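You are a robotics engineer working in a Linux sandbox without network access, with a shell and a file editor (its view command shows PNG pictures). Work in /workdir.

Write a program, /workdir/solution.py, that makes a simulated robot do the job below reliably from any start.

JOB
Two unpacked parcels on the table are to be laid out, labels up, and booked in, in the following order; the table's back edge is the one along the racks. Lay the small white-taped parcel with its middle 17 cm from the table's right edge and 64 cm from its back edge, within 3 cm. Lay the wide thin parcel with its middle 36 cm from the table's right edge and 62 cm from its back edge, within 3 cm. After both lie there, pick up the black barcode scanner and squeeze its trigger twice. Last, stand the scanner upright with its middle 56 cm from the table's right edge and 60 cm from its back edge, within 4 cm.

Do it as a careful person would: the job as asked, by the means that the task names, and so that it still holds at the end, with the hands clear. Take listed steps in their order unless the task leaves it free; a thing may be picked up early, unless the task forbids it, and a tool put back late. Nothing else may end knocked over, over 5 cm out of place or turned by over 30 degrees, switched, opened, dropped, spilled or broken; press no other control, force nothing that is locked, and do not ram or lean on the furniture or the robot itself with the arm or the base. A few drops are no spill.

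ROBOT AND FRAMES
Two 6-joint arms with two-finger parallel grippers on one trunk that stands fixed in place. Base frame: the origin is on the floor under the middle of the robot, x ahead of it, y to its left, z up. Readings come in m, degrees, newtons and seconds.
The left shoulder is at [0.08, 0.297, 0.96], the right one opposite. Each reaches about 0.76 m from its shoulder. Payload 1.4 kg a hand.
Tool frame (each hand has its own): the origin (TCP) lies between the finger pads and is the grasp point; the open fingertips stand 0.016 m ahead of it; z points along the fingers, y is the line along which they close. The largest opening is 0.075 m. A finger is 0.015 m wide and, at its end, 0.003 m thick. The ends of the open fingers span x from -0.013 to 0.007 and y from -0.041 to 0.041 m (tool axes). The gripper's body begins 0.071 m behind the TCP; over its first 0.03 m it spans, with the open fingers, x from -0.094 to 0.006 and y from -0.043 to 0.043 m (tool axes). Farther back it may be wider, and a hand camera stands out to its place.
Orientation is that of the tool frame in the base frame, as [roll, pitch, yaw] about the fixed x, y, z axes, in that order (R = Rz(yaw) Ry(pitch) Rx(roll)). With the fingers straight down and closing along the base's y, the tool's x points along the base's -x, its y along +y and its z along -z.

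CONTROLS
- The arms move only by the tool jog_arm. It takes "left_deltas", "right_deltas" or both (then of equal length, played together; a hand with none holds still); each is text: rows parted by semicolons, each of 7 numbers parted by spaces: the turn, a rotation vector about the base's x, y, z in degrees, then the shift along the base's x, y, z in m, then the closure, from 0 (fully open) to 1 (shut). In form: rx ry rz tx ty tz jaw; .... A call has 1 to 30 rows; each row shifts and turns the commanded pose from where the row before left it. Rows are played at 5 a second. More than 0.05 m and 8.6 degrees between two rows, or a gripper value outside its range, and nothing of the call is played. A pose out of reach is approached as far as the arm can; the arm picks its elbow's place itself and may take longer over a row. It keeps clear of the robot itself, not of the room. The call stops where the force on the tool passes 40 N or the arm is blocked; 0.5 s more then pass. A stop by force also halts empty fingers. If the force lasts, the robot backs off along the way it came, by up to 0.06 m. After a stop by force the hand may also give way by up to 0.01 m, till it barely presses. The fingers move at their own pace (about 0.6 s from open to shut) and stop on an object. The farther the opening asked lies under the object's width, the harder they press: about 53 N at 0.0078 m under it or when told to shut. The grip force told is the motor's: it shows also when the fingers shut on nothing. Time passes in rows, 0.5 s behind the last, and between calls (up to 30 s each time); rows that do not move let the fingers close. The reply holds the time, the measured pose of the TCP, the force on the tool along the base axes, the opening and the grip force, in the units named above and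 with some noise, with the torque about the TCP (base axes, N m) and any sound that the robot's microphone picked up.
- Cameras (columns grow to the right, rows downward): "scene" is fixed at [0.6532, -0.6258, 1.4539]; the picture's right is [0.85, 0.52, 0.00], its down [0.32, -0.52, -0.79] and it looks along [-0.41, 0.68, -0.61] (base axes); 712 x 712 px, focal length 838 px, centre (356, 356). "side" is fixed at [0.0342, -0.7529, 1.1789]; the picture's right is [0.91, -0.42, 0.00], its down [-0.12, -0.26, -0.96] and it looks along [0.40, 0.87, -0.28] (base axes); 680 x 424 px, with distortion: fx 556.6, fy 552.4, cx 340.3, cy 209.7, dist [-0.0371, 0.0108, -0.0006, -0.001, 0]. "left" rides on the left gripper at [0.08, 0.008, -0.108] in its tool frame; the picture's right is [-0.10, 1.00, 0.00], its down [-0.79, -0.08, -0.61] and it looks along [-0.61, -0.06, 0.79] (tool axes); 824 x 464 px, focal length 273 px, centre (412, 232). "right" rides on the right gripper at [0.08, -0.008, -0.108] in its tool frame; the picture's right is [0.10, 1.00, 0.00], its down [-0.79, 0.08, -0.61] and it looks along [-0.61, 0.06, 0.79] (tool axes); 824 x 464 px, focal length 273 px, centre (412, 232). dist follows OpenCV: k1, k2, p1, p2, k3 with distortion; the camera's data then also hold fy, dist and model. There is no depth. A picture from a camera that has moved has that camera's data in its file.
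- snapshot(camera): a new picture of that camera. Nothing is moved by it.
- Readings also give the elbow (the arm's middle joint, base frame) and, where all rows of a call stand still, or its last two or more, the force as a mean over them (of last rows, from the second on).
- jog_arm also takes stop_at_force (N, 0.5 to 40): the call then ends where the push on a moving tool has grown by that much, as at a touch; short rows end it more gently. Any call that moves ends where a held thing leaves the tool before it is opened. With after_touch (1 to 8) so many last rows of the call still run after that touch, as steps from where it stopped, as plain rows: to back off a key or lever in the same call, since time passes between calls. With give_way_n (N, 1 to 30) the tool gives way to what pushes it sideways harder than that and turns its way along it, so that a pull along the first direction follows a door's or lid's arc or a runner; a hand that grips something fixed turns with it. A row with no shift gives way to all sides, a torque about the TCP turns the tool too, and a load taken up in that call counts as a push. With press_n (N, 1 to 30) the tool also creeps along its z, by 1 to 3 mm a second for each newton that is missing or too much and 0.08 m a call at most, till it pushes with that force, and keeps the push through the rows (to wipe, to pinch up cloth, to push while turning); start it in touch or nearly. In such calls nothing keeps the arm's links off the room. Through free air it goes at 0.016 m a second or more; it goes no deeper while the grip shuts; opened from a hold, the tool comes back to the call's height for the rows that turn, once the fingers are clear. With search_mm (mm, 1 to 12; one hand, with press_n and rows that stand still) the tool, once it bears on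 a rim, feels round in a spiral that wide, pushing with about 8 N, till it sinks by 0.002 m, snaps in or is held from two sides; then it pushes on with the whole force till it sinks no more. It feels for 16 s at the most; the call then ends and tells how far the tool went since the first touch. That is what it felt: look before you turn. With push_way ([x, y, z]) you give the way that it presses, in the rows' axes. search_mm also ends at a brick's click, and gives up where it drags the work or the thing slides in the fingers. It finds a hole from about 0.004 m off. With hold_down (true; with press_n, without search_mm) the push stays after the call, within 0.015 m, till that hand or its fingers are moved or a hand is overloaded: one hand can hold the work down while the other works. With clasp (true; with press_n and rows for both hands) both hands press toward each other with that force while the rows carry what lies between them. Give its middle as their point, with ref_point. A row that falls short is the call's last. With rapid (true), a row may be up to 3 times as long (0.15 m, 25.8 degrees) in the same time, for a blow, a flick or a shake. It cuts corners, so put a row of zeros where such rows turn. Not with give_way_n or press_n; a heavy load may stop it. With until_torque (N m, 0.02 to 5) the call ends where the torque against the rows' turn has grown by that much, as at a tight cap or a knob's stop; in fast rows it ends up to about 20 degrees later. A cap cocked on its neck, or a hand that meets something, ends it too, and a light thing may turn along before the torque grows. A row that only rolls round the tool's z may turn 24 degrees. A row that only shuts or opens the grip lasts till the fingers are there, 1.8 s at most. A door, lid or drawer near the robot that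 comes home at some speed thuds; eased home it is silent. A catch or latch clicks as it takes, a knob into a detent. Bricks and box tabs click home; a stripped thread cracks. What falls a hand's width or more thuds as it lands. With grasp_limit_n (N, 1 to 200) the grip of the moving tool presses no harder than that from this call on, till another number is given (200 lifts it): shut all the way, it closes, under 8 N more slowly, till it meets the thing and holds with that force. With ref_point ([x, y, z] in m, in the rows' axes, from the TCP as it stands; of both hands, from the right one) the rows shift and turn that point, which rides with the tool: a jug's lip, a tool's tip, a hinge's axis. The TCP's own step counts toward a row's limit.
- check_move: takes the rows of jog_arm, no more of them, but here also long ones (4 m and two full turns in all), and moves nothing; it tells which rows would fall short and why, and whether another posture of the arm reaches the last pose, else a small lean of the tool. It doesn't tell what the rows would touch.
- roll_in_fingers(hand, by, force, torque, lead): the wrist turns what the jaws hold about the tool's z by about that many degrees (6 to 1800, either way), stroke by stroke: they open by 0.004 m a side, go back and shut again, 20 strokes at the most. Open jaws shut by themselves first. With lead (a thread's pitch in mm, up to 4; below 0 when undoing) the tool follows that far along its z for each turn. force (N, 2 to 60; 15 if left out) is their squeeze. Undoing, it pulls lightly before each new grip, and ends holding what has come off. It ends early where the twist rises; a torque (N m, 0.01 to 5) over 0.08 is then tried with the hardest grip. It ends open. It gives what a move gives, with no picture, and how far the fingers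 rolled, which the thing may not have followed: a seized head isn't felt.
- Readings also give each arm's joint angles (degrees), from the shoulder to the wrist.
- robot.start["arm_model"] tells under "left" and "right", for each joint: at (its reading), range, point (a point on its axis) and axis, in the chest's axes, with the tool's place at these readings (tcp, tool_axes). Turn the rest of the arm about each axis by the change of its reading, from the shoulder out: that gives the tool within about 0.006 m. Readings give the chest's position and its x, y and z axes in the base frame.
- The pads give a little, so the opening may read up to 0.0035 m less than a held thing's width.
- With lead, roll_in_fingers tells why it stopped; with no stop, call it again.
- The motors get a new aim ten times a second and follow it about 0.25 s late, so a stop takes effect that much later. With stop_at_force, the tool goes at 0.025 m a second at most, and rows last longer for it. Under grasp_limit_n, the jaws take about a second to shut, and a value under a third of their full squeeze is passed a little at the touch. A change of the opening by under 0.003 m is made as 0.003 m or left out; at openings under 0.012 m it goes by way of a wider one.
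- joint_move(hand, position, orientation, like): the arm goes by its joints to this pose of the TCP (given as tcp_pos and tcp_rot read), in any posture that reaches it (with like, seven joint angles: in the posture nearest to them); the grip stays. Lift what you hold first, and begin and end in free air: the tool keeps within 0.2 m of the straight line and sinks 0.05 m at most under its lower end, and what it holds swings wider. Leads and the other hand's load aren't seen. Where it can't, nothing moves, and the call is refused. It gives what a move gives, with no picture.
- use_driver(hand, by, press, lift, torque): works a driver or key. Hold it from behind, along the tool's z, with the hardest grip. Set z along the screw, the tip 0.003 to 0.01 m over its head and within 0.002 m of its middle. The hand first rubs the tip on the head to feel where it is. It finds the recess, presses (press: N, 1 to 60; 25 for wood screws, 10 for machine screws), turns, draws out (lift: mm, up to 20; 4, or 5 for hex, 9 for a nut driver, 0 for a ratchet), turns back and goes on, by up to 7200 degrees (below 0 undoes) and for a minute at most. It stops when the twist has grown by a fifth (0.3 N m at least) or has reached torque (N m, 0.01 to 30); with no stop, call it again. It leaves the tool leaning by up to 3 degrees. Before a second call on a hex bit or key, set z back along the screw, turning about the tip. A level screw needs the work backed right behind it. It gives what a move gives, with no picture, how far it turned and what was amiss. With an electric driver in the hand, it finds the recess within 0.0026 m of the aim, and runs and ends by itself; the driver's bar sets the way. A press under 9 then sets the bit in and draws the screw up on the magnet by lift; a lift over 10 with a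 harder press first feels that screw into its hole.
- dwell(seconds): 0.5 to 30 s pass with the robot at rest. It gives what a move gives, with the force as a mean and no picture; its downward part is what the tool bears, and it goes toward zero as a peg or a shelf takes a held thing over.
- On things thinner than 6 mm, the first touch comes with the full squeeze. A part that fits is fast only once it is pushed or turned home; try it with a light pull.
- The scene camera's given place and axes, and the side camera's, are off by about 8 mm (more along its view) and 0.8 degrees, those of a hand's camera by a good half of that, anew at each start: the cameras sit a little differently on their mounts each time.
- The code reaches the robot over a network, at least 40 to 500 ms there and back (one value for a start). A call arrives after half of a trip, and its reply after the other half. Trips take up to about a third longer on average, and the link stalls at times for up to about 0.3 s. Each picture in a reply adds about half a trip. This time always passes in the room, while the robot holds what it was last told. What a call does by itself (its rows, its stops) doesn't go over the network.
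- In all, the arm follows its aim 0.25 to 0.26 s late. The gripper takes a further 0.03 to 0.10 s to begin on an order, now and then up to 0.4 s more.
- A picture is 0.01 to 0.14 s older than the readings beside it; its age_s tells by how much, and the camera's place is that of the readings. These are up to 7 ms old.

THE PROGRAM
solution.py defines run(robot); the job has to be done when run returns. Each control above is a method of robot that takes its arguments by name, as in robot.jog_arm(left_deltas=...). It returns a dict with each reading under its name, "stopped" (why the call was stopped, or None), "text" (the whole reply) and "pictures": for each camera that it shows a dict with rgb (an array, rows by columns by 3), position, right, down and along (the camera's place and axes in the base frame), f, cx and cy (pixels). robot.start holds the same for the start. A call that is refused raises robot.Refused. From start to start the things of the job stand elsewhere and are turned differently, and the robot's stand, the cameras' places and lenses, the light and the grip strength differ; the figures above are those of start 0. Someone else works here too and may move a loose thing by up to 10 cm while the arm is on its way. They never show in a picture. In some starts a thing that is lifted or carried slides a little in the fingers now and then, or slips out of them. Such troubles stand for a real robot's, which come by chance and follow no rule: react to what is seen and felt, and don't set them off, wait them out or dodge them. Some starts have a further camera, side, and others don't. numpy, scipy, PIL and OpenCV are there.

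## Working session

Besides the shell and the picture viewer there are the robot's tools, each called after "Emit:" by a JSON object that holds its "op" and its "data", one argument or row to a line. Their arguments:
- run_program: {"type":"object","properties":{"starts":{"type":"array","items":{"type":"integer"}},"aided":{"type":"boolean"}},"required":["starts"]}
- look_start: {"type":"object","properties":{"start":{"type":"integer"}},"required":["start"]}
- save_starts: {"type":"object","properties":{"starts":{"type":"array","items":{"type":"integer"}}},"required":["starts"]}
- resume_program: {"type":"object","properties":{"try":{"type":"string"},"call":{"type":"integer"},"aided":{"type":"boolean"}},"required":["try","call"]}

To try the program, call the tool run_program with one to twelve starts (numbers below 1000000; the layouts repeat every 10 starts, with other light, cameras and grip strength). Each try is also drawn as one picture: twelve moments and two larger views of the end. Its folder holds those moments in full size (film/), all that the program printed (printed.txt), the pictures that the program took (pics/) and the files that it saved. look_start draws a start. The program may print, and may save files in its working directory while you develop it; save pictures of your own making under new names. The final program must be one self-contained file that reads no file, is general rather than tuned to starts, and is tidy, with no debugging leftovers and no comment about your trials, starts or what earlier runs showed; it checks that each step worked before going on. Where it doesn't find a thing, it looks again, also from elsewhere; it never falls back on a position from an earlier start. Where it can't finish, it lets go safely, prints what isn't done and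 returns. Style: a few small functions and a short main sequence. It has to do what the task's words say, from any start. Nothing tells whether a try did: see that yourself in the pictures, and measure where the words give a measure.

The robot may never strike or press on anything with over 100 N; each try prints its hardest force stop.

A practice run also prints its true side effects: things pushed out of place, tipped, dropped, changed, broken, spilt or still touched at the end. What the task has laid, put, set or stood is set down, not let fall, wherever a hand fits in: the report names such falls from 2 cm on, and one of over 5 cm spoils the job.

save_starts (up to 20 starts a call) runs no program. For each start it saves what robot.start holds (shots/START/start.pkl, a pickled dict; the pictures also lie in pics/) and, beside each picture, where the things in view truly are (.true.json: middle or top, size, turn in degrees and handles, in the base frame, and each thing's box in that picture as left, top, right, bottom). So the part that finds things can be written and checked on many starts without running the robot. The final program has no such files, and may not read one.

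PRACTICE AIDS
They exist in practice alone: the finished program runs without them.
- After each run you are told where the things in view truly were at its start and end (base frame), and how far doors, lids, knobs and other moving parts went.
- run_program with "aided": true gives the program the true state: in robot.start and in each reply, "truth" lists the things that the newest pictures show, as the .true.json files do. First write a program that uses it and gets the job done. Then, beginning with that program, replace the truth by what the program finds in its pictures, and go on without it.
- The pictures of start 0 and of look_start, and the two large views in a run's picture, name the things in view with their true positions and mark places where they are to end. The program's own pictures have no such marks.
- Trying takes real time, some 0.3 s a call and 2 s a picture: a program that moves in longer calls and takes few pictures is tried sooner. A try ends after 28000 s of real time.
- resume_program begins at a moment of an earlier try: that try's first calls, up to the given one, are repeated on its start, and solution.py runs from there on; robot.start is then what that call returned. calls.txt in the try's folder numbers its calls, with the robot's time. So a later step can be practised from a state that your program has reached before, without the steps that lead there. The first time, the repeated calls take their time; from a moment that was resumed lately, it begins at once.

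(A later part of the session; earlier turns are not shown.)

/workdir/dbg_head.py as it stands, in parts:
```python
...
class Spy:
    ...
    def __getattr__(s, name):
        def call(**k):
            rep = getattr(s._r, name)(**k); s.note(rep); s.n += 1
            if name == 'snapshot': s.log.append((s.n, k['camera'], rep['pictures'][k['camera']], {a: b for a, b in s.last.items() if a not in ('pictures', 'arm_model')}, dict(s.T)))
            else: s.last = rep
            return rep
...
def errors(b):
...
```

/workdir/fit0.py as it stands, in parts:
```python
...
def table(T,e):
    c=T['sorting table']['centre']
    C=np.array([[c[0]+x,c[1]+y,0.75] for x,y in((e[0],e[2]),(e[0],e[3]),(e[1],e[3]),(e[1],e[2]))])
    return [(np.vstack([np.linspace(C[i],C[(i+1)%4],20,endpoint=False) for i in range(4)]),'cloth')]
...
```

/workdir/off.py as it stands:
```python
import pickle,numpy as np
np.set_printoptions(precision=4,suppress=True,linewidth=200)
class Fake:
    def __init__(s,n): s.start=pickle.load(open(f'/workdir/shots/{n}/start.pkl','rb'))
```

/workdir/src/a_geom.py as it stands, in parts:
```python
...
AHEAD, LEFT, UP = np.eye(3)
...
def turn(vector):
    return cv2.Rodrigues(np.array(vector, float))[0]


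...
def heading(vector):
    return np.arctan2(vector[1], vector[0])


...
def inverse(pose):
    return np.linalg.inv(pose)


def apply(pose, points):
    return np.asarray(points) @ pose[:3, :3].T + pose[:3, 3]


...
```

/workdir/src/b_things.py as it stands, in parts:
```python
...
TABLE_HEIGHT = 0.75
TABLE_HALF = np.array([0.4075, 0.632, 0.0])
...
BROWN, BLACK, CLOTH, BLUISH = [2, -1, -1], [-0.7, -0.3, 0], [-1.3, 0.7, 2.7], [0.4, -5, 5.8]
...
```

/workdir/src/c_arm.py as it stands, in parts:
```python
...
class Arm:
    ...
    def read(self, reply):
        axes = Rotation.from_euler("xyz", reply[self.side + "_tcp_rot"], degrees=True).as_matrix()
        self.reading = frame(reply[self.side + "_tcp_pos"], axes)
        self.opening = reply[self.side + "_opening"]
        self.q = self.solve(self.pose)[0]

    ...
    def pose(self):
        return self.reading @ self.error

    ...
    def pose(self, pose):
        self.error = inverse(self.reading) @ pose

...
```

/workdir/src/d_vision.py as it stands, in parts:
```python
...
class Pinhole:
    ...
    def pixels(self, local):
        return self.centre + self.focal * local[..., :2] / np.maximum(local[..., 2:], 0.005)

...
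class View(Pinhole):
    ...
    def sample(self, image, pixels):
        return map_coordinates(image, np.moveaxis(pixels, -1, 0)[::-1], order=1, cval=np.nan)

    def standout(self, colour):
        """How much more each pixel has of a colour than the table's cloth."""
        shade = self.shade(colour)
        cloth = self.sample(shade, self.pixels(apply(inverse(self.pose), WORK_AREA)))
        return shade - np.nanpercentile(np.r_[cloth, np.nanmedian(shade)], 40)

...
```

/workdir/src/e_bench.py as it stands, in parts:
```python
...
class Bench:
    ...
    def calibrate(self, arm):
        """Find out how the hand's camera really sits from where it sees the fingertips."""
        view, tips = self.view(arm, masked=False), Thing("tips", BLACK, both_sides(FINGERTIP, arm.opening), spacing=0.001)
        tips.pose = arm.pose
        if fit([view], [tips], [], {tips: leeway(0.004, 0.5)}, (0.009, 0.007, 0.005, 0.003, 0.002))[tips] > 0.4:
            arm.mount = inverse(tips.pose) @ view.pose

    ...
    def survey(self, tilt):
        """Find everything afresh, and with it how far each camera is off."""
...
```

Emit:
{"op": "run_program", "data": {
  "starts": [0,1,2,3,4,5,6,7,8,9,11,13],
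  "aided": true
}}

```text
start 0: the program ran to its end; ended at 27 s after 19 calls; force stops 0; side effects: none; picture: runs/011_start0/film.png
truly, at the start (base frame, m): slim white-taped parcel middle [0.489, 0.018, 0.777], turned 0.0 degrees; sorting table middle [0.674, 0.27, 0.375], turned -90.0 degrees; thin flat parcel middle [0.434, 0.138, 0.772], turned 0.0 degrees; barcode scanner middle [0.449, 0.277, 0.846], turned -79.0 degrees; barcode scanner trigger middle [0.416, 0.27, 0.875], turned to -0.0 degrees (shut 0.0, open 12.0)
truly, at the end (base frame, m): slim white-taped parcel middle [0.489, 0.018, 0.777], turned 0.0 degrees; sorting table middle [0.674, 0.27, 0.375], turned -90.0 degrees; thin flat parcel middle [0.434, 0.138, 0.772], turned 0.0 degrees; barcode scanner middle [0.449, 0.277, 0.846], turned -79.0 degrees; barcode scanner trigger middle [0.416, 0.27, 0.875], turned to -0.0 degrees (shut 0.0, open 12.0)
truly, parts that move: barcode scanner trigger turns from 0 (shut) to 12 (open) degrees: -0 at the start, -0 to -0 on the way, -0 at the end
left [0.1706 0.5523 1.0186] [ 0.0752  0.0031 -0.1076]
right [ 0.1701 -0.5503  1.0204] [ 0.0805 -0.0042 -0.1147]
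[[0.54, 0.65], [0.62, 0.49], [0.61, 0.59]] edges 0.99 scanner 0.70 [0.85 0.96 0.83 0.97] 77s
wide [1 5] -0.0 | small [1 5] 0.1 | scanner [0 5] 0.2 | table [0 7] 0.2 [ 2.   3.9 -1.5 -1.  -3.7  2. ] [-2.5  2.1  2.6  1.6 -1.3  0.8]

start 1: the program ran to its end; ended at 32 s after 19 calls; force stops 0; side effects: none; picture: runs/011_start1/film.png
truly, at the start (base frame, m): slim white-taped parcel middle [0.403, -0.161, 0.777], turned 0.0 degrees; sorting table middle [0.724, 0.22, 0.375], turned -90.0 degrees; thin flat parcel middle [0.432, 0.045, 0.772], turned 0.0 degrees; barcode scanner middle [0.452, 0.193, 0.846], turned -173.0 degrees; barcode scanner trigger middle [0.448, 0.226, 0.875], turned to -0.0 degrees (shut 0.0, open 12.0)
truly, at the end (base frame, m): slim white-taped parcel middle [0.403, -0.161, 0.777], turned 0.0 degrees; sorting table middle [0.724, 0.22, 0.375], turned -90.0 degrees; thin flat parcel middle [0.432, 0.045, 0.772], turned 0.0 degrees; barcode scanner middle [0.452, 0.193, 0.846], turned -173.0 degrees; barcode scanner trigger middle [0.448, 0.226, 0.875], turned to -0.0 degrees (shut 0.0, open 12.0)
truly, parts that move: barcode scanner trigger turns from 0 (shut) to 12 (open) degrees: -0 at the start, -0 to -0 on the way, -0 at the end
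left [0.1701 0.5493 1.02  ] [ 0.0853  0.0127 -0.1055]
right [ 0.1697 -0.5497  1.02  ] [ 0.0816 -0.0082 -0.108 ]
[[0.67, 0.49], [0.63, 0.58], [0.69, 0.49]] edges 0.97 scanner 0.65 [0.46 0.95 0.83 0.94] 79s
wide [5 4] 0.2 | small [4 3] 0.3 | scanner [5 3] 0.2 | table [-22   4] 0.1 [-2.9  2.1 -0.6  2.8 -2.2  3.7] [-4.   0.3  3.6  0.9 -0.8  0.9]

start 2: the program ran to its end; ended at 28 s after 19 calls; force stops 0; side effects: none; picture: runs/011_start2/film.png
truly, at the start (base frame, m): slim white-taped parcel middle [0.485, -0.134, 0.777], turned 0.0 degrees; sorting table middle [0.774, 0.22, 0.375], turned -90.0 degrees; thin flat parcel middle [0.551, 0.136, 0.772], turned 0.0 degrees; barcode scanner middle [0.634, 0.361, 0.846], turned -72.0 degrees; barcode scanner trigger middle [0.602, 0.35, 0.875], turned to -0.0 degrees (shut 0.0, open 12.0)
truly, at the end (base frame, m): slim white-taped parcel middle [0.485, -0.134, 0.777], turned 0.0 degrees; sorting table middle [0.774, 0.22, 0.375], turned -90.0 degrees; thin flat parcel middle [0.551, 0.136, 0.772], turned 0.0 degrees; barcode scanner middle [0.634, 0.361, 0.846], turned -72.0 degrees; barcode scanner trigger middle [0.602, 0.35, 0.875], turned to -0.0 degrees (shut 0.0, open 12.0)
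truly, parts that move: barcode scanner trigger turns from 0 (shut) to 12 (open) degrees: -0 at the start, -0 to -0 on the way, -0 at the end
left [0.1706 0.5481 1.0198] [ 0.0816  0.0079 -0.1086]
right [ 0.1702 -0.5508  1.0203] [ 0.0809 -0.0074 -0.1134]
[[0.69, 0.64], [0.52, 0.61], [0.62, 0.51]] edges 0.94 scanner 0.58 [0.85 0.95 0.86 0.8 ] 74s
wide [-1 -1] -0.2 | small [-2 -1] -0.0 | scanner [-2 -2] 0.7 | table [-2  0] 0.0 [ 4.8  0.7  2.8  2.1  4.4 -2.7] [ 2.2 -3.1  5.  -1.4  3.7 -0.5]

start 3: the program ran to its end; ended at 37 s after 21 calls; force stops 0; side effects: none; picture: runs/011_start3/film.png
truly, at the start (base frame, m): slim white-taped parcel middle [0.548, -0.072, 0.777], turned 0.0 degrees; sorting table middle [0.774, 0.22, 0.375], turned -90.0 degrees; thin flat parcel middle [0.46, 0.068, 0.772], turned 0.0 degrees; barcode scanner middle [0.555, 0.222, 0.846], turned -178.0 degrees; barcode scanner trigger middle [0.554, 0.255, 0.875], turned to -0.0 degrees (shut 0.0, open 12.0)
truly, at the end (base frame, m): slim white-taped parcel middle [0.548, -0.072, 0.777], turned 0.0 degrees; sorting table middle [0.774, 0.22, 0.375], turned -90.0 degrees; thin flat parcel middle [0.46, 0.068, 0.772], turned 0.0 degrees; barcode scanner middle [0.555, 0.222, 0.846], turned -178.0 degrees; barcode scanner trigger middle [0.554, 0.255, 0.875], turned to -0.0 degrees (shut 0.0, open 12.0)
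truly, parts that move: barcode scanner trigger turns from 0 (shut) to 12 (open) degrees: -0 at the start, -0 to -0 on the way, -0 at the end
left [0.1701 0.5484 1.0218] [ 0.0831  0.0053 -0.1131]
right [ 0.1707 -0.5497  1.0203] [ 0.08   -0.0117 -0.1093]
[[0.69, 0.65], [0.66, 0.38], [0.65, 0.59]] edges 0.67 scanner 0.72 [0.85 0.95 0.91 0.93] 77s
wide [-3 -1] 0.2 | small [-3  0] 0.8 | scanner [-4 -1] 0.6 | table [-5  0] 0.5 [8.3 1.5 1.6 2.7 2.  4. ] [ 2.5 -6.1  1.5 -0.2  2.5 -1.3]

start 4: the program ran to its end; ended at 33 s after 21 calls; force stops 0; side effects: none; picture: runs/011_start4/film.png
truly, at the start (base frame, m): slim white-taped parcel middle [0.342, 0.032, 0.777], turned 0.0 degrees; sorting table middle [0.674, 0.22, 0.375], turned -90.0 degrees; thin flat parcel middle [0.45, 0.159, 0.772], turned 0.0 degrees; barcode scanner middle [0.494, 0.279, 0.846], turned 95.0 degrees; barcode scanner trigger middle [0.527, 0.282, 0.875], turned to -0.0 degrees (shut 0.0, open 12.0)
truly, at the end (base frame, m): slim white-taped parcel middle [0.342, 0.032, 0.777], turned 0.0 degrees; sorting table middle [0.674, 0.22, 0.375], turned -90.0 degrees; thin flat parcel middle [0.45, 0.159, 0.772], turned 0.0 degrees; barcode scanner middle [0.494, 0.279, 0.846], turned 95.0 degrees; barcode scanner trigger middle [0.527, 0.282, 0.875], turned to -0.0 degrees (shut 0.0, open 12.0)
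truly, parts that move: barcode scanner trigger turns from 0 (shut) to 12 (open) degrees: -0 at the start, -0 to -0 on the way, -0 at the end
left [0.17   0.5488 1.0192] [ 0.0792  0.0015 -0.106 ]
right [ 0.1699 -0.5504  1.0182] [ 0.0801 -0.0072 -0.1035]
[[0.67, 0.58], [0.65, 0.6], [0.53, 0.64]] edges 1.24 scanner 0.62 [0.92 0.96 0.92 0.9 ] 78s
wide [5 4] -1.2 | small [1 6] -1.4 | scanner [8 3] -0.9 | table [ 6 -2] -1.3 [-3.8  7.   1.   2.1 -0.6 -5. ] [ 3.8  9.  -1.3 -0.7 -6.  -2. ]

start 5: the program ran to its end; ended at 39 s after 20 calls; force stops 0; side effects: none; picture: runs/011_start5/film.png
truly, at the start (base frame, m): slim white-taped parcel middle [0.456, -0.145, 0.777], turned 0.0 degrees; sorting table middle [0.774, 0.17, 0.375], turned -90.0 degrees; thin flat parcel middle [0.556, 0.11, 0.772], turned 0.0 degrees; barcode scanner middle [0.518, 0.32, 0.846], turned -171.0 degrees; barcode scanner trigger middle [0.513, 0.353, 0.875], turned to -0.0 degrees (shut 0.0, open 12.0)
truly, at the end (base frame, m): slim white-taped parcel middle [0.456, -0.145, 0.777], turned 0.0 degrees; sorting table middle [0.774, 0.17, 0.375], turned -90.0 degrees; thin flat parcel middle [0.556, 0.11, 0.772], turned 0.0 degrees; barcode scanner middle [0.518, 0.32, 0.846], turned -171.0 degrees; barcode scanner trigger middle [0.513, 0.353, 0.875], turned to -0.0 degrees (shut 0.0, open 12.0)
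truly, parts that move: barcode scanner trigger turns from 0 (shut) to 12 (open) degrees: -0 at the start, -0 to -0 on the way, -0 at the end
left [0.1719 0.5497 1.0207] [ 0.0746  0.0124 -0.102 ]
right [ 0.1698 -0.5503  1.0197] [ 0.0817 -0.0097 -0.1042]
[[0.7, 0.63], [0.49, 0.64], [0.63, 0.48]] edges 0.85 scanner 0.63 [0.88 0.95 0.84 0.88] 74s
wide [-4  6] 0.4 | small [-1  4] 0.8 | scanner [-7  5] -0.1 | table [-5 11] 0.7 [10.1  8.2  1.9  0.6  5.  -2.1] [-0.3  0.6  3.6 -1.2  0.3  1.9]

start 6: the program ran to its end; ended at 29 s after 20 calls; force stops 0; side effects: none; picture: runs/011_start6/film.png
truly, at the start (base frame, m): slim white-taped parcel middle [0.514, -0.131, 0.777], turned 0.0 degrees; sorting table middle [0.674, 0.22, 0.375], turned -90.0 degrees; thin flat parcel middle [0.486, 0.039, 0.772], turned 0.0 degrees; barcode scanner middle [0.488, 0.39, 0.846], turned 20.0 degrees; barcode scanner trigger middle [0.499, 0.358, 0.875], turned to -0.0 degrees (shut 0.0, open 12.0)
truly, at the end (base frame, m): slim white-taped parcel middle [0.514, -0.131, 0.777], turned 0.0 degrees; sorting table middle [0.674, 0.22, 0.375], turned -90.0 degrees; thin flat parcel middle [0.486, 0.039, 0.772], turned 0.0 degrees; barcode scanner middle [0.488, 0.39, 0.846], turned 20.0 degrees; barcode scanner trigger middle [0.499, 0.358, 0.875], turned to -0.0 degrees (shut 0.0, open 12.0)
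truly, parts that move: barcode scanner trigger turns from 0 (shut) to 12 (open) degrees: -0 at the start, -0 to -0 on the way, -0 at the end
left [0.1723 0.5497 1.0202] [ 0.0791  0.0029 -0.103 ]
right [ 0.1693 -0.5487  1.0174] [ 0.0826 -0.0074 -0.1108]
[[0.68, 0.6], [0.62, 0.62], [0.64, 0.52]] edges 1.14 scanner 0.68 [0.87 0.96 0.84 0.88] 75s
wide [ 3 -6] -0.9 | small [ 0 -7] -0.7 | scanner [ 8 -6] -1.3 | table [ 6 -7] -0.8 [-3.4 -0.8  2.5  0.7  1.8 -0.4] [ 3.  -5.   2.4 -0.7 -0.4  1.1]

start 7: the program ran to its end; ended at 35 s after 20 calls; force stops 0; side effects: none; picture: runs/011_start7/film.png
truly, at the start (base frame, m): slim white-taped parcel middle [0.472, 0.011, 0.777], turned 0.0 degrees; sorting table middle [0.724, 0.22, 0.375], turned -90.0 degrees; thin flat parcel middle [0.544, 0.16, 0.772], turned 0.0 degrees; barcode scanner middle [0.504, 0.288, 0.846], turned 86.0 degrees; barcode scanner trigger middle [0.537, 0.285, 0.875], turned to -0.0 degrees (shut 0.0, open 12.0)
truly, at the end (base frame, m): slim white-taped parcel middle [0.472, 0.011, 0.777], turned 0.0 degrees; sorting table middle [0.724, 0.22, 0.375], turned -90.0 degrees; thin flat parcel middle [0.544, 0.16, 0.772], turned 0.0 degrees; barcode scanner middle [0.504, 0.288, 0.846], turned 86.0 degrees; barcode scanner trigger middle [0.537, 0.285, 0.875], turned to -0.0 degrees (shut 0.0, open 12.0)
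truly, parts that move: barcode scanner trigger turns from 0 (shut) to 12 (open) degrees: -0 at the start, -0 to -0 on the way, -0 at the end
left [0.1706 0.5501 1.0179] [ 0.0749  0.0079 -0.1098]
right [ 0.1692 -0.5496  1.0193] [ 0.0718 -0.0078 -0.1009]
[[0.66, 0.66], [0.64, 0.55], [0.63, 0.6]] edges 1.01 scanner 0.64 [0.88 0.95 0.89 0.89] 76s
wide [2 2] -0.2 | small [0 2] -0.3 | scanner [2 3] -0.0 | table [ 1 -1] -0.2 [ 2.4  5.8  2.5  0.   1.3 -0.4] [ 1.6  2.3 -0.2  0.1 -0.1  2.5]

start 8: the program ran to its end; ended at 32 s after 21 calls; force stops 0; side effects: none; picture: runs/011_start8/film.png
truly, at the start (base frame, m): slim white-taped parcel middle [0.506, -0.173, 0.777], turned 0.0 degrees; sorting table middle [0.724, 0.17, 0.375], turned -90.0 degrees; thin flat parcel middle [0.43, 0.091, 0.772], turned 0.0 degrees; barcode scanner middle [0.385, 0.253, 0.846], turned 48.0 degrees; barcode scanner trigger middle [0.41, 0.231, 0.875], turned to -0.0 degrees (shut 0.0, open 12.0)
truly, at the end (base frame, m): slim white-taped parcel middle [0.506, -0.173, 0.777], turned 0.0 degrees; sorting table middle [0.724, 0.17, 0.375], turned -90.0 degrees; thin flat parcel middle [0.43, 0.091, 0.772], turned 0.0 degrees; barcode scanner middle [0.385, 0.253, 0.846], turned 48.0 degrees; barcode scanner trigger middle [0.41, 0.231, 0.875], turned to -0.0 degrees (shut 0.0, open 12.0)
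truly, parts that move: barcode scanner trigger turns from 0 (shut) to 12 (open) degrees: -0 at the start, -0 to -0 on the way, -0 at the end
left [0.1698 0.549  1.0216] [ 0.076   0.0059 -0.1045]
right [ 0.171  -0.5534  1.02  ] [ 0.0724 -0.0068 -0.1069]
[[0.65, 0.63], [0.64, 0.6], [0.56, 0.41]] edges 0.83 scanner 0.75 [0.9  0.96 0.87 0.95] 78s
wide [-1  1] -0.1 | small [-2  0] 0.4 | scanner [-1  0] 0.2 | table [-1  2] 0.1 [ 1.9  3.2  0.1 -3.5 -0.8  3.4] [ 2.2  3.4  0.6 -1.2 -3.8  5.4]

start 9: the program ran to its end; ended at 32 s after 20 calls; force stops 0; side effects: none; picture: runs/011_start9/film.png
truly, at the start (base frame, m): slim white-taped parcel middle [0.369, -0.039, 0.777], turned 0.0 degrees; sorting table middle [0.674, 0.22, 0.375], turned -90.0 degrees; thin flat parcel middle [0.362, 0.089, 0.772], turned 0.0 degrees; barcode scanner middle [0.448, 0.437, 0.846], turned 18.0 degrees; barcode scanner trigger middle [0.458, 0.405, 0.875], turned to -0.0 degrees (shut 0.0, open 12.0)
truly, at the end (base frame, m): slim white-taped parcel middle [0.369, -0.039, 0.777], turned 0.0 degrees; sorting table middle [0.674, 0.22, 0.375], turned -90.0 degrees; thin flat parcel middle [0.362, 0.089, 0.772], turned 0.0 degrees; barcode scanner middle [0.448, 0.437, 0.846], turned 18.0 degrees; barcode scanner trigger middle [0.458, 0.405, 0.875], turned to -0.0 degrees (shut 0.0, open 12.0)
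truly, parts that move: barcode scanner trigger turns from 0 (shut) to 12 (open) degrees: -0 at the start, -0 to -0 on the way, -0 at the end
left [0.1692 0.5487 1.0163] [ 0.0809  0.0057 -0.1114]
right [ 0.1699 -0.5494  1.0204] [ 0.0795 -0.0121 -0.1119]
[[0.54, 0.69], [0.58, 0.64], [0.58, 0.64]] edges 1.00 scanner 0.65 [0.88 0.96 0.89 0.85] 71s
wide [ 2 -3] -0.4 | small [ 0 -3] -0.4 | scanner [ 4 -3] -0.8 | table [ 4 -3] -0.4 [-0.3 -1.1  3.1 -0.3  2.2  1.4] [ 0.2 -3.3  2.7 -1.6 -0.5  5.2]

start 11: the program ran to its end; ended at 29 s after 20 calls; force stops 0; side effects: none; picture: runs/011_start11/film.png
truly, at the start (base frame, m): slim white-taped parcel middle [0.403, -0.161, 0.777], turned 0.0 degrees; sorting table middle [0.724, 0.22, 0.375], turned -90.0 degrees; thin flat parcel middle [0.432, 0.045, 0.772], turned 0.0 degrees; barcode scanner middle [0.452, 0.193, 0.846], turned -173.0 degrees; barcode scanner trigger middle [0.448, 0.226, 0.875], turned to -0.0 degrees (shut 0.0, open 12.0)
truly, at the end (base frame, m): slim white-taped parcel middle [0.403, -0.161, 0.777], turned 0.0 degrees; sorting table middle [0.724, 0.22, 0.375], turned -90.0 degrees; thin flat parcel middle [0.432, 0.045, 0.772], turned 0.0 degrees; barcode scanner middle [0.452, 0.193, 0.846], turned -173.0 degrees; barcode scanner trigger middle [0.448, 0.226, 0.875], turned to -0.0 degrees (shut 0.0, open 12.0)
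truly, parts that move: barcode scanner trigger turns from 0 (shut) to 12 (open) degrees: -0 at the start, -0 to -0 on the way, -0 at the end
left [0.1701 0.5488 1.0196] [ 0.0784  0.0038 -0.1049]
right [ 0.1693 -0.55    1.0193] [ 0.077  -0.0042 -0.1072]
[[0.69, 0.43], [0.66, 0.62], [0.68, 0.47]] edges 0.92 scanner 0.63 [0.5  0.93 0.82 0.87] 71s
wide [3 5] -0.1 | small [2 4] 0.2 | scanner [4 4] -0.8 | table [-22   6] -0.1 [-1.3  3.   0.3  2.8 -1.6  3.9] [-1.7  2.   3.8  1.3 -0.5  1.4]

start 13: the program ran to its end; ended at 27 s after 19 calls; force stops 0; side effects: none; picture: runs/011_start13/film.png
truly, at the start (base frame, m): slim white-taped parcel middle [0.548, -0.072, 0.777], turned 0.0 degrees; sorting table middle [0.774, 0.22, 0.375], turned -90.0 degrees; thin flat parcel middle [0.46, 0.068, 0.772], turned 0.0 degrees; barcode scanner middle [0.555, 0.222, 0.846], turned -177.0 degrees; barcode scanner trigger middle [0.554, 0.255, 0.875], turned to -0.0 degrees (shut 0.0, open 12.0)
truly, at the end (base frame, m): slim white-taped parcel middle [0.548, -0.072, 0.777], turned 0.0 degrees; sorting table middle [0.774, 0.22, 0.375], turned -90.0 degrees; thin flat parcel middle [0.46, 0.068, 0.772], turned 0.0 degrees; barcode scanner middle [0.555, 0.222, 0.846], turned -177.0 degrees; barcode scanner trigger middle [0.554, 0.255, 0.875], turned to -0.0 degrees (shut 0.0, open 12.0)
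truly, parts that move: barcode scanner trigger turns from 0 (shut) to 12 (open) degrees: -0 at the start, -0 to -0 on the way, -0 at the end
left [0.1697 0.5512 1.0197] [ 0.0782  0.0088 -0.1025]
right [ 0.1688 -0.55    1.0189] [ 0.0814 -0.0088 -0.1136]
[[0.68, 0.44], [0.65, 0.42], [0.65, 0.51]] edges 0.71 scanner 0.67 [0.82 0.94 0.92 0.93] 74s
wide [2 0] -0.3 | small [ 1 -1] 0.0 | scanner [ 3 -1] -0.7 | table [ 1 -2] -0.1 [1.3 4.2 2.  2.8 1.9 4.6] [ 0.5 -4.8  1.3 -0.2  2.2 -0.5]
```

View /workdir/runs/011_start1/ov.jpg

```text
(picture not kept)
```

```bash
cd /workdir; cat > dev.py <<'E'
from off import *
import json,time,sys,glob,os
for f in sorted(glob.glob('/workdir/src/[a-z]_*.py')): exec(open(f).read())
exec(open('/workdir/dbg_head.py').read())
class Replay:
    """Gives the logged pictures in order; the arms jump to the logged readings."""
    def __init__(s,run):
        s.log=pickle.load(open(f'/workdir/runs/{run}/log.pkl','rb'));s.k=0
        s.start=dict(s.log[0][3]);s.start['pictures']={}
        for n,c,p,rd,T in s.log:
            if c not in s.start['pictures']:
                s.start['pictures'][c]=p
                if c!='scene': s.start.update({k:v for k,v in rd.items() if k.startswith(c)})
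    def snapshot(s,camera):
        n,c,p,rd,T=s.log[s.k];s.k+=1;assert c==camera,(c,camera);s.T=T
        for a in s.bench.arms: a.read(rd)
        return {'pictures':{c:p}}
def replay(run):
    r=Replay(run);b=r.bench=Bench(r);b.travel=lambda *a:None
    return b
E
cat > t_sv.py <<'E'
from dev import *
import cProfile,pstats
for run in sorted(glob.glob('runs/011_*')):
    b=replay(run[5:])
    for a in b.arms: b.calibrate(a)
    pr=cProfile.Profile();pr.enable()
    sights,edges,score,shares,views=b.survey(8)
    pr.disable()
    print(run,errors(b),flush=True)
    for a in b.arms: a.robot=None
    T=b.robot.T;b.robot=None;b.travel=None
    pickle.dump((b,views,T),open(run+'/state.pkl','wb'))
pstats.Stats(pr).sort_stats('tottime').print_stats(10)
E
time python3 t_sv.py | cut -c1-170
```

```text
runs/011_start0 wide [2 5] -0.2 | small [2 5] -0.0 | scanner [2 5] 0.1 | table [2 6] 0.1
runs/011_start1 wide [5 3] 0.3 | small [5 3] 0.4 | scanner [5 3] 0.4 | table [-22   4] 0.2
runs/011_start11 wide [3 5] -0.1 | small [1 4] 0.2 | scanner [4 4] -0.8 | table [-22   6] -0.1
runs/011_start13 wide [ 1 -1] -0.0 | small [ 0 -2] 0.3 | scanner [ 1 -1] -0.4 | table [-1 -1] 0.1
runs/011_start2 wide [-1 -1] -0.2 | small [-2 -1] 0.0 | scanner [-2 -2] 0.7 | table [-2  0] 0.0
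runs/011_start3 wide [-4 -1] 0.3 | small [-3  0] 0.8 | scanner [-5 -1] 0.6 | table [-6  0] 0.5
runs/011_start4 wide [5 4] -1.2 | small [1 6] -1.4 | scanner [7 3] -0.9 | table [ 6 -2] -1.3
runs/011_start5 wide [-4  6] 0.4 | small [-1  4] 0.8 | scanner [-7  5] -0.1 | table [-5 12] 0.7
runs/011_start6 wide [ 3 -5] -0.9 | small [ 0 -6] -0.7 | scanner [ 7 -6] -1.3 | table [ 5 -7] -0.7
runs/011_start7 wide [1 2] -0.2 | small [0 2] -0.3 | scanner [1 2] -0.1 | table [ 0 -2] -0.2
runs/011_start8 wide [-1  1] -0.0 | small [-2  0] 0.5 | scanner [-1  0] 0.2 | table [-2  2] 0.1
runs/011_start9 wide [ 2 -2] -0.4 | small [ 0 -3] -0.4 | scanner [ 4 -3] -0.8 | table [ 4 -3] -0.4
         3149645 function calls (3149525 primitive calls) in 29.850 seconds

   Ordered by: internal time
   List reduced from 294 to 10 due to restriction <10>

   ncalls  tottime  percall  cumtime  percall filename:lineno(function)
    26736   19.512    0.001   19.512    0.001 {matchTemplate}
    27804    1.031    0.000    1.031    0.000 {built-in method scipy.ndimage._nd_image.geometric_transform}
      504    0.831    0.002   28.276    0.056 <string>:80(match)
    20541    0.769    0.000    3.249    0.000 <string>:23(cover)
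    81159    0.476    0.000    0.476    0.000 {method 'reduce' of 'numpy.ufunc' objects}
    34403    0.393    0.000    0.393    0.000 <string>:20(pixels)
    20541    0.364    0.000    0.364    0.000 {dilate}
    42001    0.345    0.000    0.353    0.000 <string>:49(apply)


real	6m6.653s
user	6m10.959s
sys	0m0.386s
```

```bash
cd /workdir; cat > t_edge.py <<'E'
from dev import *
import matplotlib; matplotlib.use('Agg'); import matplotlib.pyplot as plt
fig,ax=plt.subplots(12,2,figsize=(16,18))
def ce(self,lines,inward):
    sm=lambda im,gaps:np.array([self.sample(im,self.pixels(apply(inverse(self.pose),lines+g*inward))) for g in gaps])
    blue=np.clip(self.standout(BLUISH)/0.5+1.3,0,1);sh=self.standout(CLOTH)
    inner,outer=sm(sh,[0.004,0.01,0.02]),sm(sh,[-0.004,-0.01,-0.02])
    w=sm(blue,[0.004,0.01,0.02])*np.clip(1.5+inner/0.4,0,1)
    return np.nan_to_num(w*np.clip((inner-outer)/0.4,-1,1)).mean((0,2))
for i,run in enumerate(sorted(glob.glob('runs/011_*'))):
    b,views,T=pickle.load(open(run+'/state.pkl','rb'))
    ang=heading(b.table.pose[:3,0]);ahead,left,_=turn(UP*ang).T
    c=np.array(T['sorting table']['centre'])+b.wide.place-T['thin flat parcel']['centre']
    for j,(inward,along,offsets,span) in enumerate(((ahead,left,np.arange(0.15,0.5,0.004),np.linspace(-0.3,0.6,50)),(left,ahead,np.arange(-0.7,-0.2,0.004),np.linspace(0.4,0.8,25)))):
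        lines=offsets[:,None,None]*inward+span[:,None]*along+TABLE_HEIGHT*UP
        S=[ce(v,lines,inward) for v in views]
        for s in S: ax[i,j].plot(offsets,s)
        ax[i,j].plot(offsets,sum(S),'k');ax[i,j].axvline(c@inward-TABLE_HALF[j],c='r');ax[i,j].set_ylabel(run[-7:])
plt.tight_layout();plt.savefig('view/edge.png',dpi=70)
E
python3 t_edge.py
```

```text
Traceback (most recent call last):
  File "/workdir/t_edge.py", line 2, in <module>
    import matplotlib; matplotlib.use('Agg'); import matplotlib.pyplot as plt
    ^^^^^^^^^^^^^^^^^
ModuleNotFoundError: No module named 'matplotlib'
```

View /workdir/view/edge.png

```text
The path /workdir/view/edge.png does not exist. Please provide a valid path.
```

```bash
cd /workdir; python3 - <<'E'
s=open('t_edge.py').read()
s=s.replace("import matplotlib; matplotlib.use('Agg'); import matplotlib.pyplot as plt\nfig,ax=plt.subplots(12,2,figsize=(16,18))\n","")
s=s[:s.index("        for s in S")]+'''        t=c@inward-TABLE_HALF[j];tot=sum(S);k=tot.argmax()
        print(run[-7:],j,[f'{s.max():.2f}@{(offsets[s.argmax()]-t)*1000:.0f}' for s in S+[tot]],f'next {tot[abs(offsets-offsets[k])>0.017].max():.2f}',end='\\n' if j else '  ')
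'''
open('t_edge.py','w').write(s)
E
python3 t_edge.py
```

```text
_start0 0 ['0.99@1', '0.41@1', '0.41@1', '1.81@1'] next 0.36  _start0 1 ['0.12@150', '0.71@6', '0.36@2', '1.07@2'] next 0.37
_start1 0 ['0.52@4', '0.57@-4', '0.50@-4', '1.52@-0'] next 0.58  _start1 1 ['0.45@3', '0.72@7', '0.51@-1', '1.67@3'] next 0.43
start11 0 ['0.46@7', '0.54@-1', '0.48@-1', '1.22@-1'] next 0.40  start11 1 ['0.56@2', '0.68@6', '0.45@-2', '1.66@2'] next 0.47
start13 0 ['0.67@-1', '0.69@-1', '0.65@-1', '2.01@-1'] next 0.58  start13 1 ['0.60@-1', '0.56@7', '0.43@3', '1.58@3'] next 0.32
_start2 0 ['0.94@1', '0.99@1', '0.87@1', '2.79@1'] next 0.90  _start2 1 ['0.00@161', '0.82@1', '0.43@1', '1.25@1'] next 0.42
_start3 0 ['0.72@-3', '0.70@1', '0.62@1', '2.03@-3'] next 0.71  _start3 1 ['0.20@3', '0.63@3', '0.45@3', '1.28@3'] next 0.32
_start4 0 ['0.79@4', '0.26@4', '0.30@4', '1.35@4'] next 0.31  _start4 1 ['0.15@145', '0.97@-3', '0.73@-7', '1.67@-3'] next 0.48
_start5 0 ['0.90@-3', '0.86@-3', '0.67@1', '2.43@-3'] next 0.73  _start5 1 ['0.13@154', '0.72@10', '0.57@6', '1.27@10'] next 0.40
_start6 0 ['0.98@3', '0.56@3', '0.54@3', '2.08@3'] next 0.52  _start6 1 ['0.08@149', '0.85@1', '0.49@-3', '1.31@1'] next 0.38
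_start7 0 ['0.97@1', '0.77@1', '0.62@-3', '2.35@1'] next 0.69  _start7 1 ['0.19@0', '0.73@0', '0.40@-4', '1.31@0'] next 0.43
_start8 0 ['0.55@-2', '0.55@-2', '0.47@-2', '1.57@-2'] next 0.60  _start8 1 ['0.24@186', '0.76@6', '0.48@2', '1.24@2'] next 0.51
_start9 0 ['0.70@-1', '0.40@3', '0.33@227', '1.31@3'] next 0.82  _start9 1 ['0.01@206', '0.79@2', '0.42@-2', '1.20@2'] next 0.36
```

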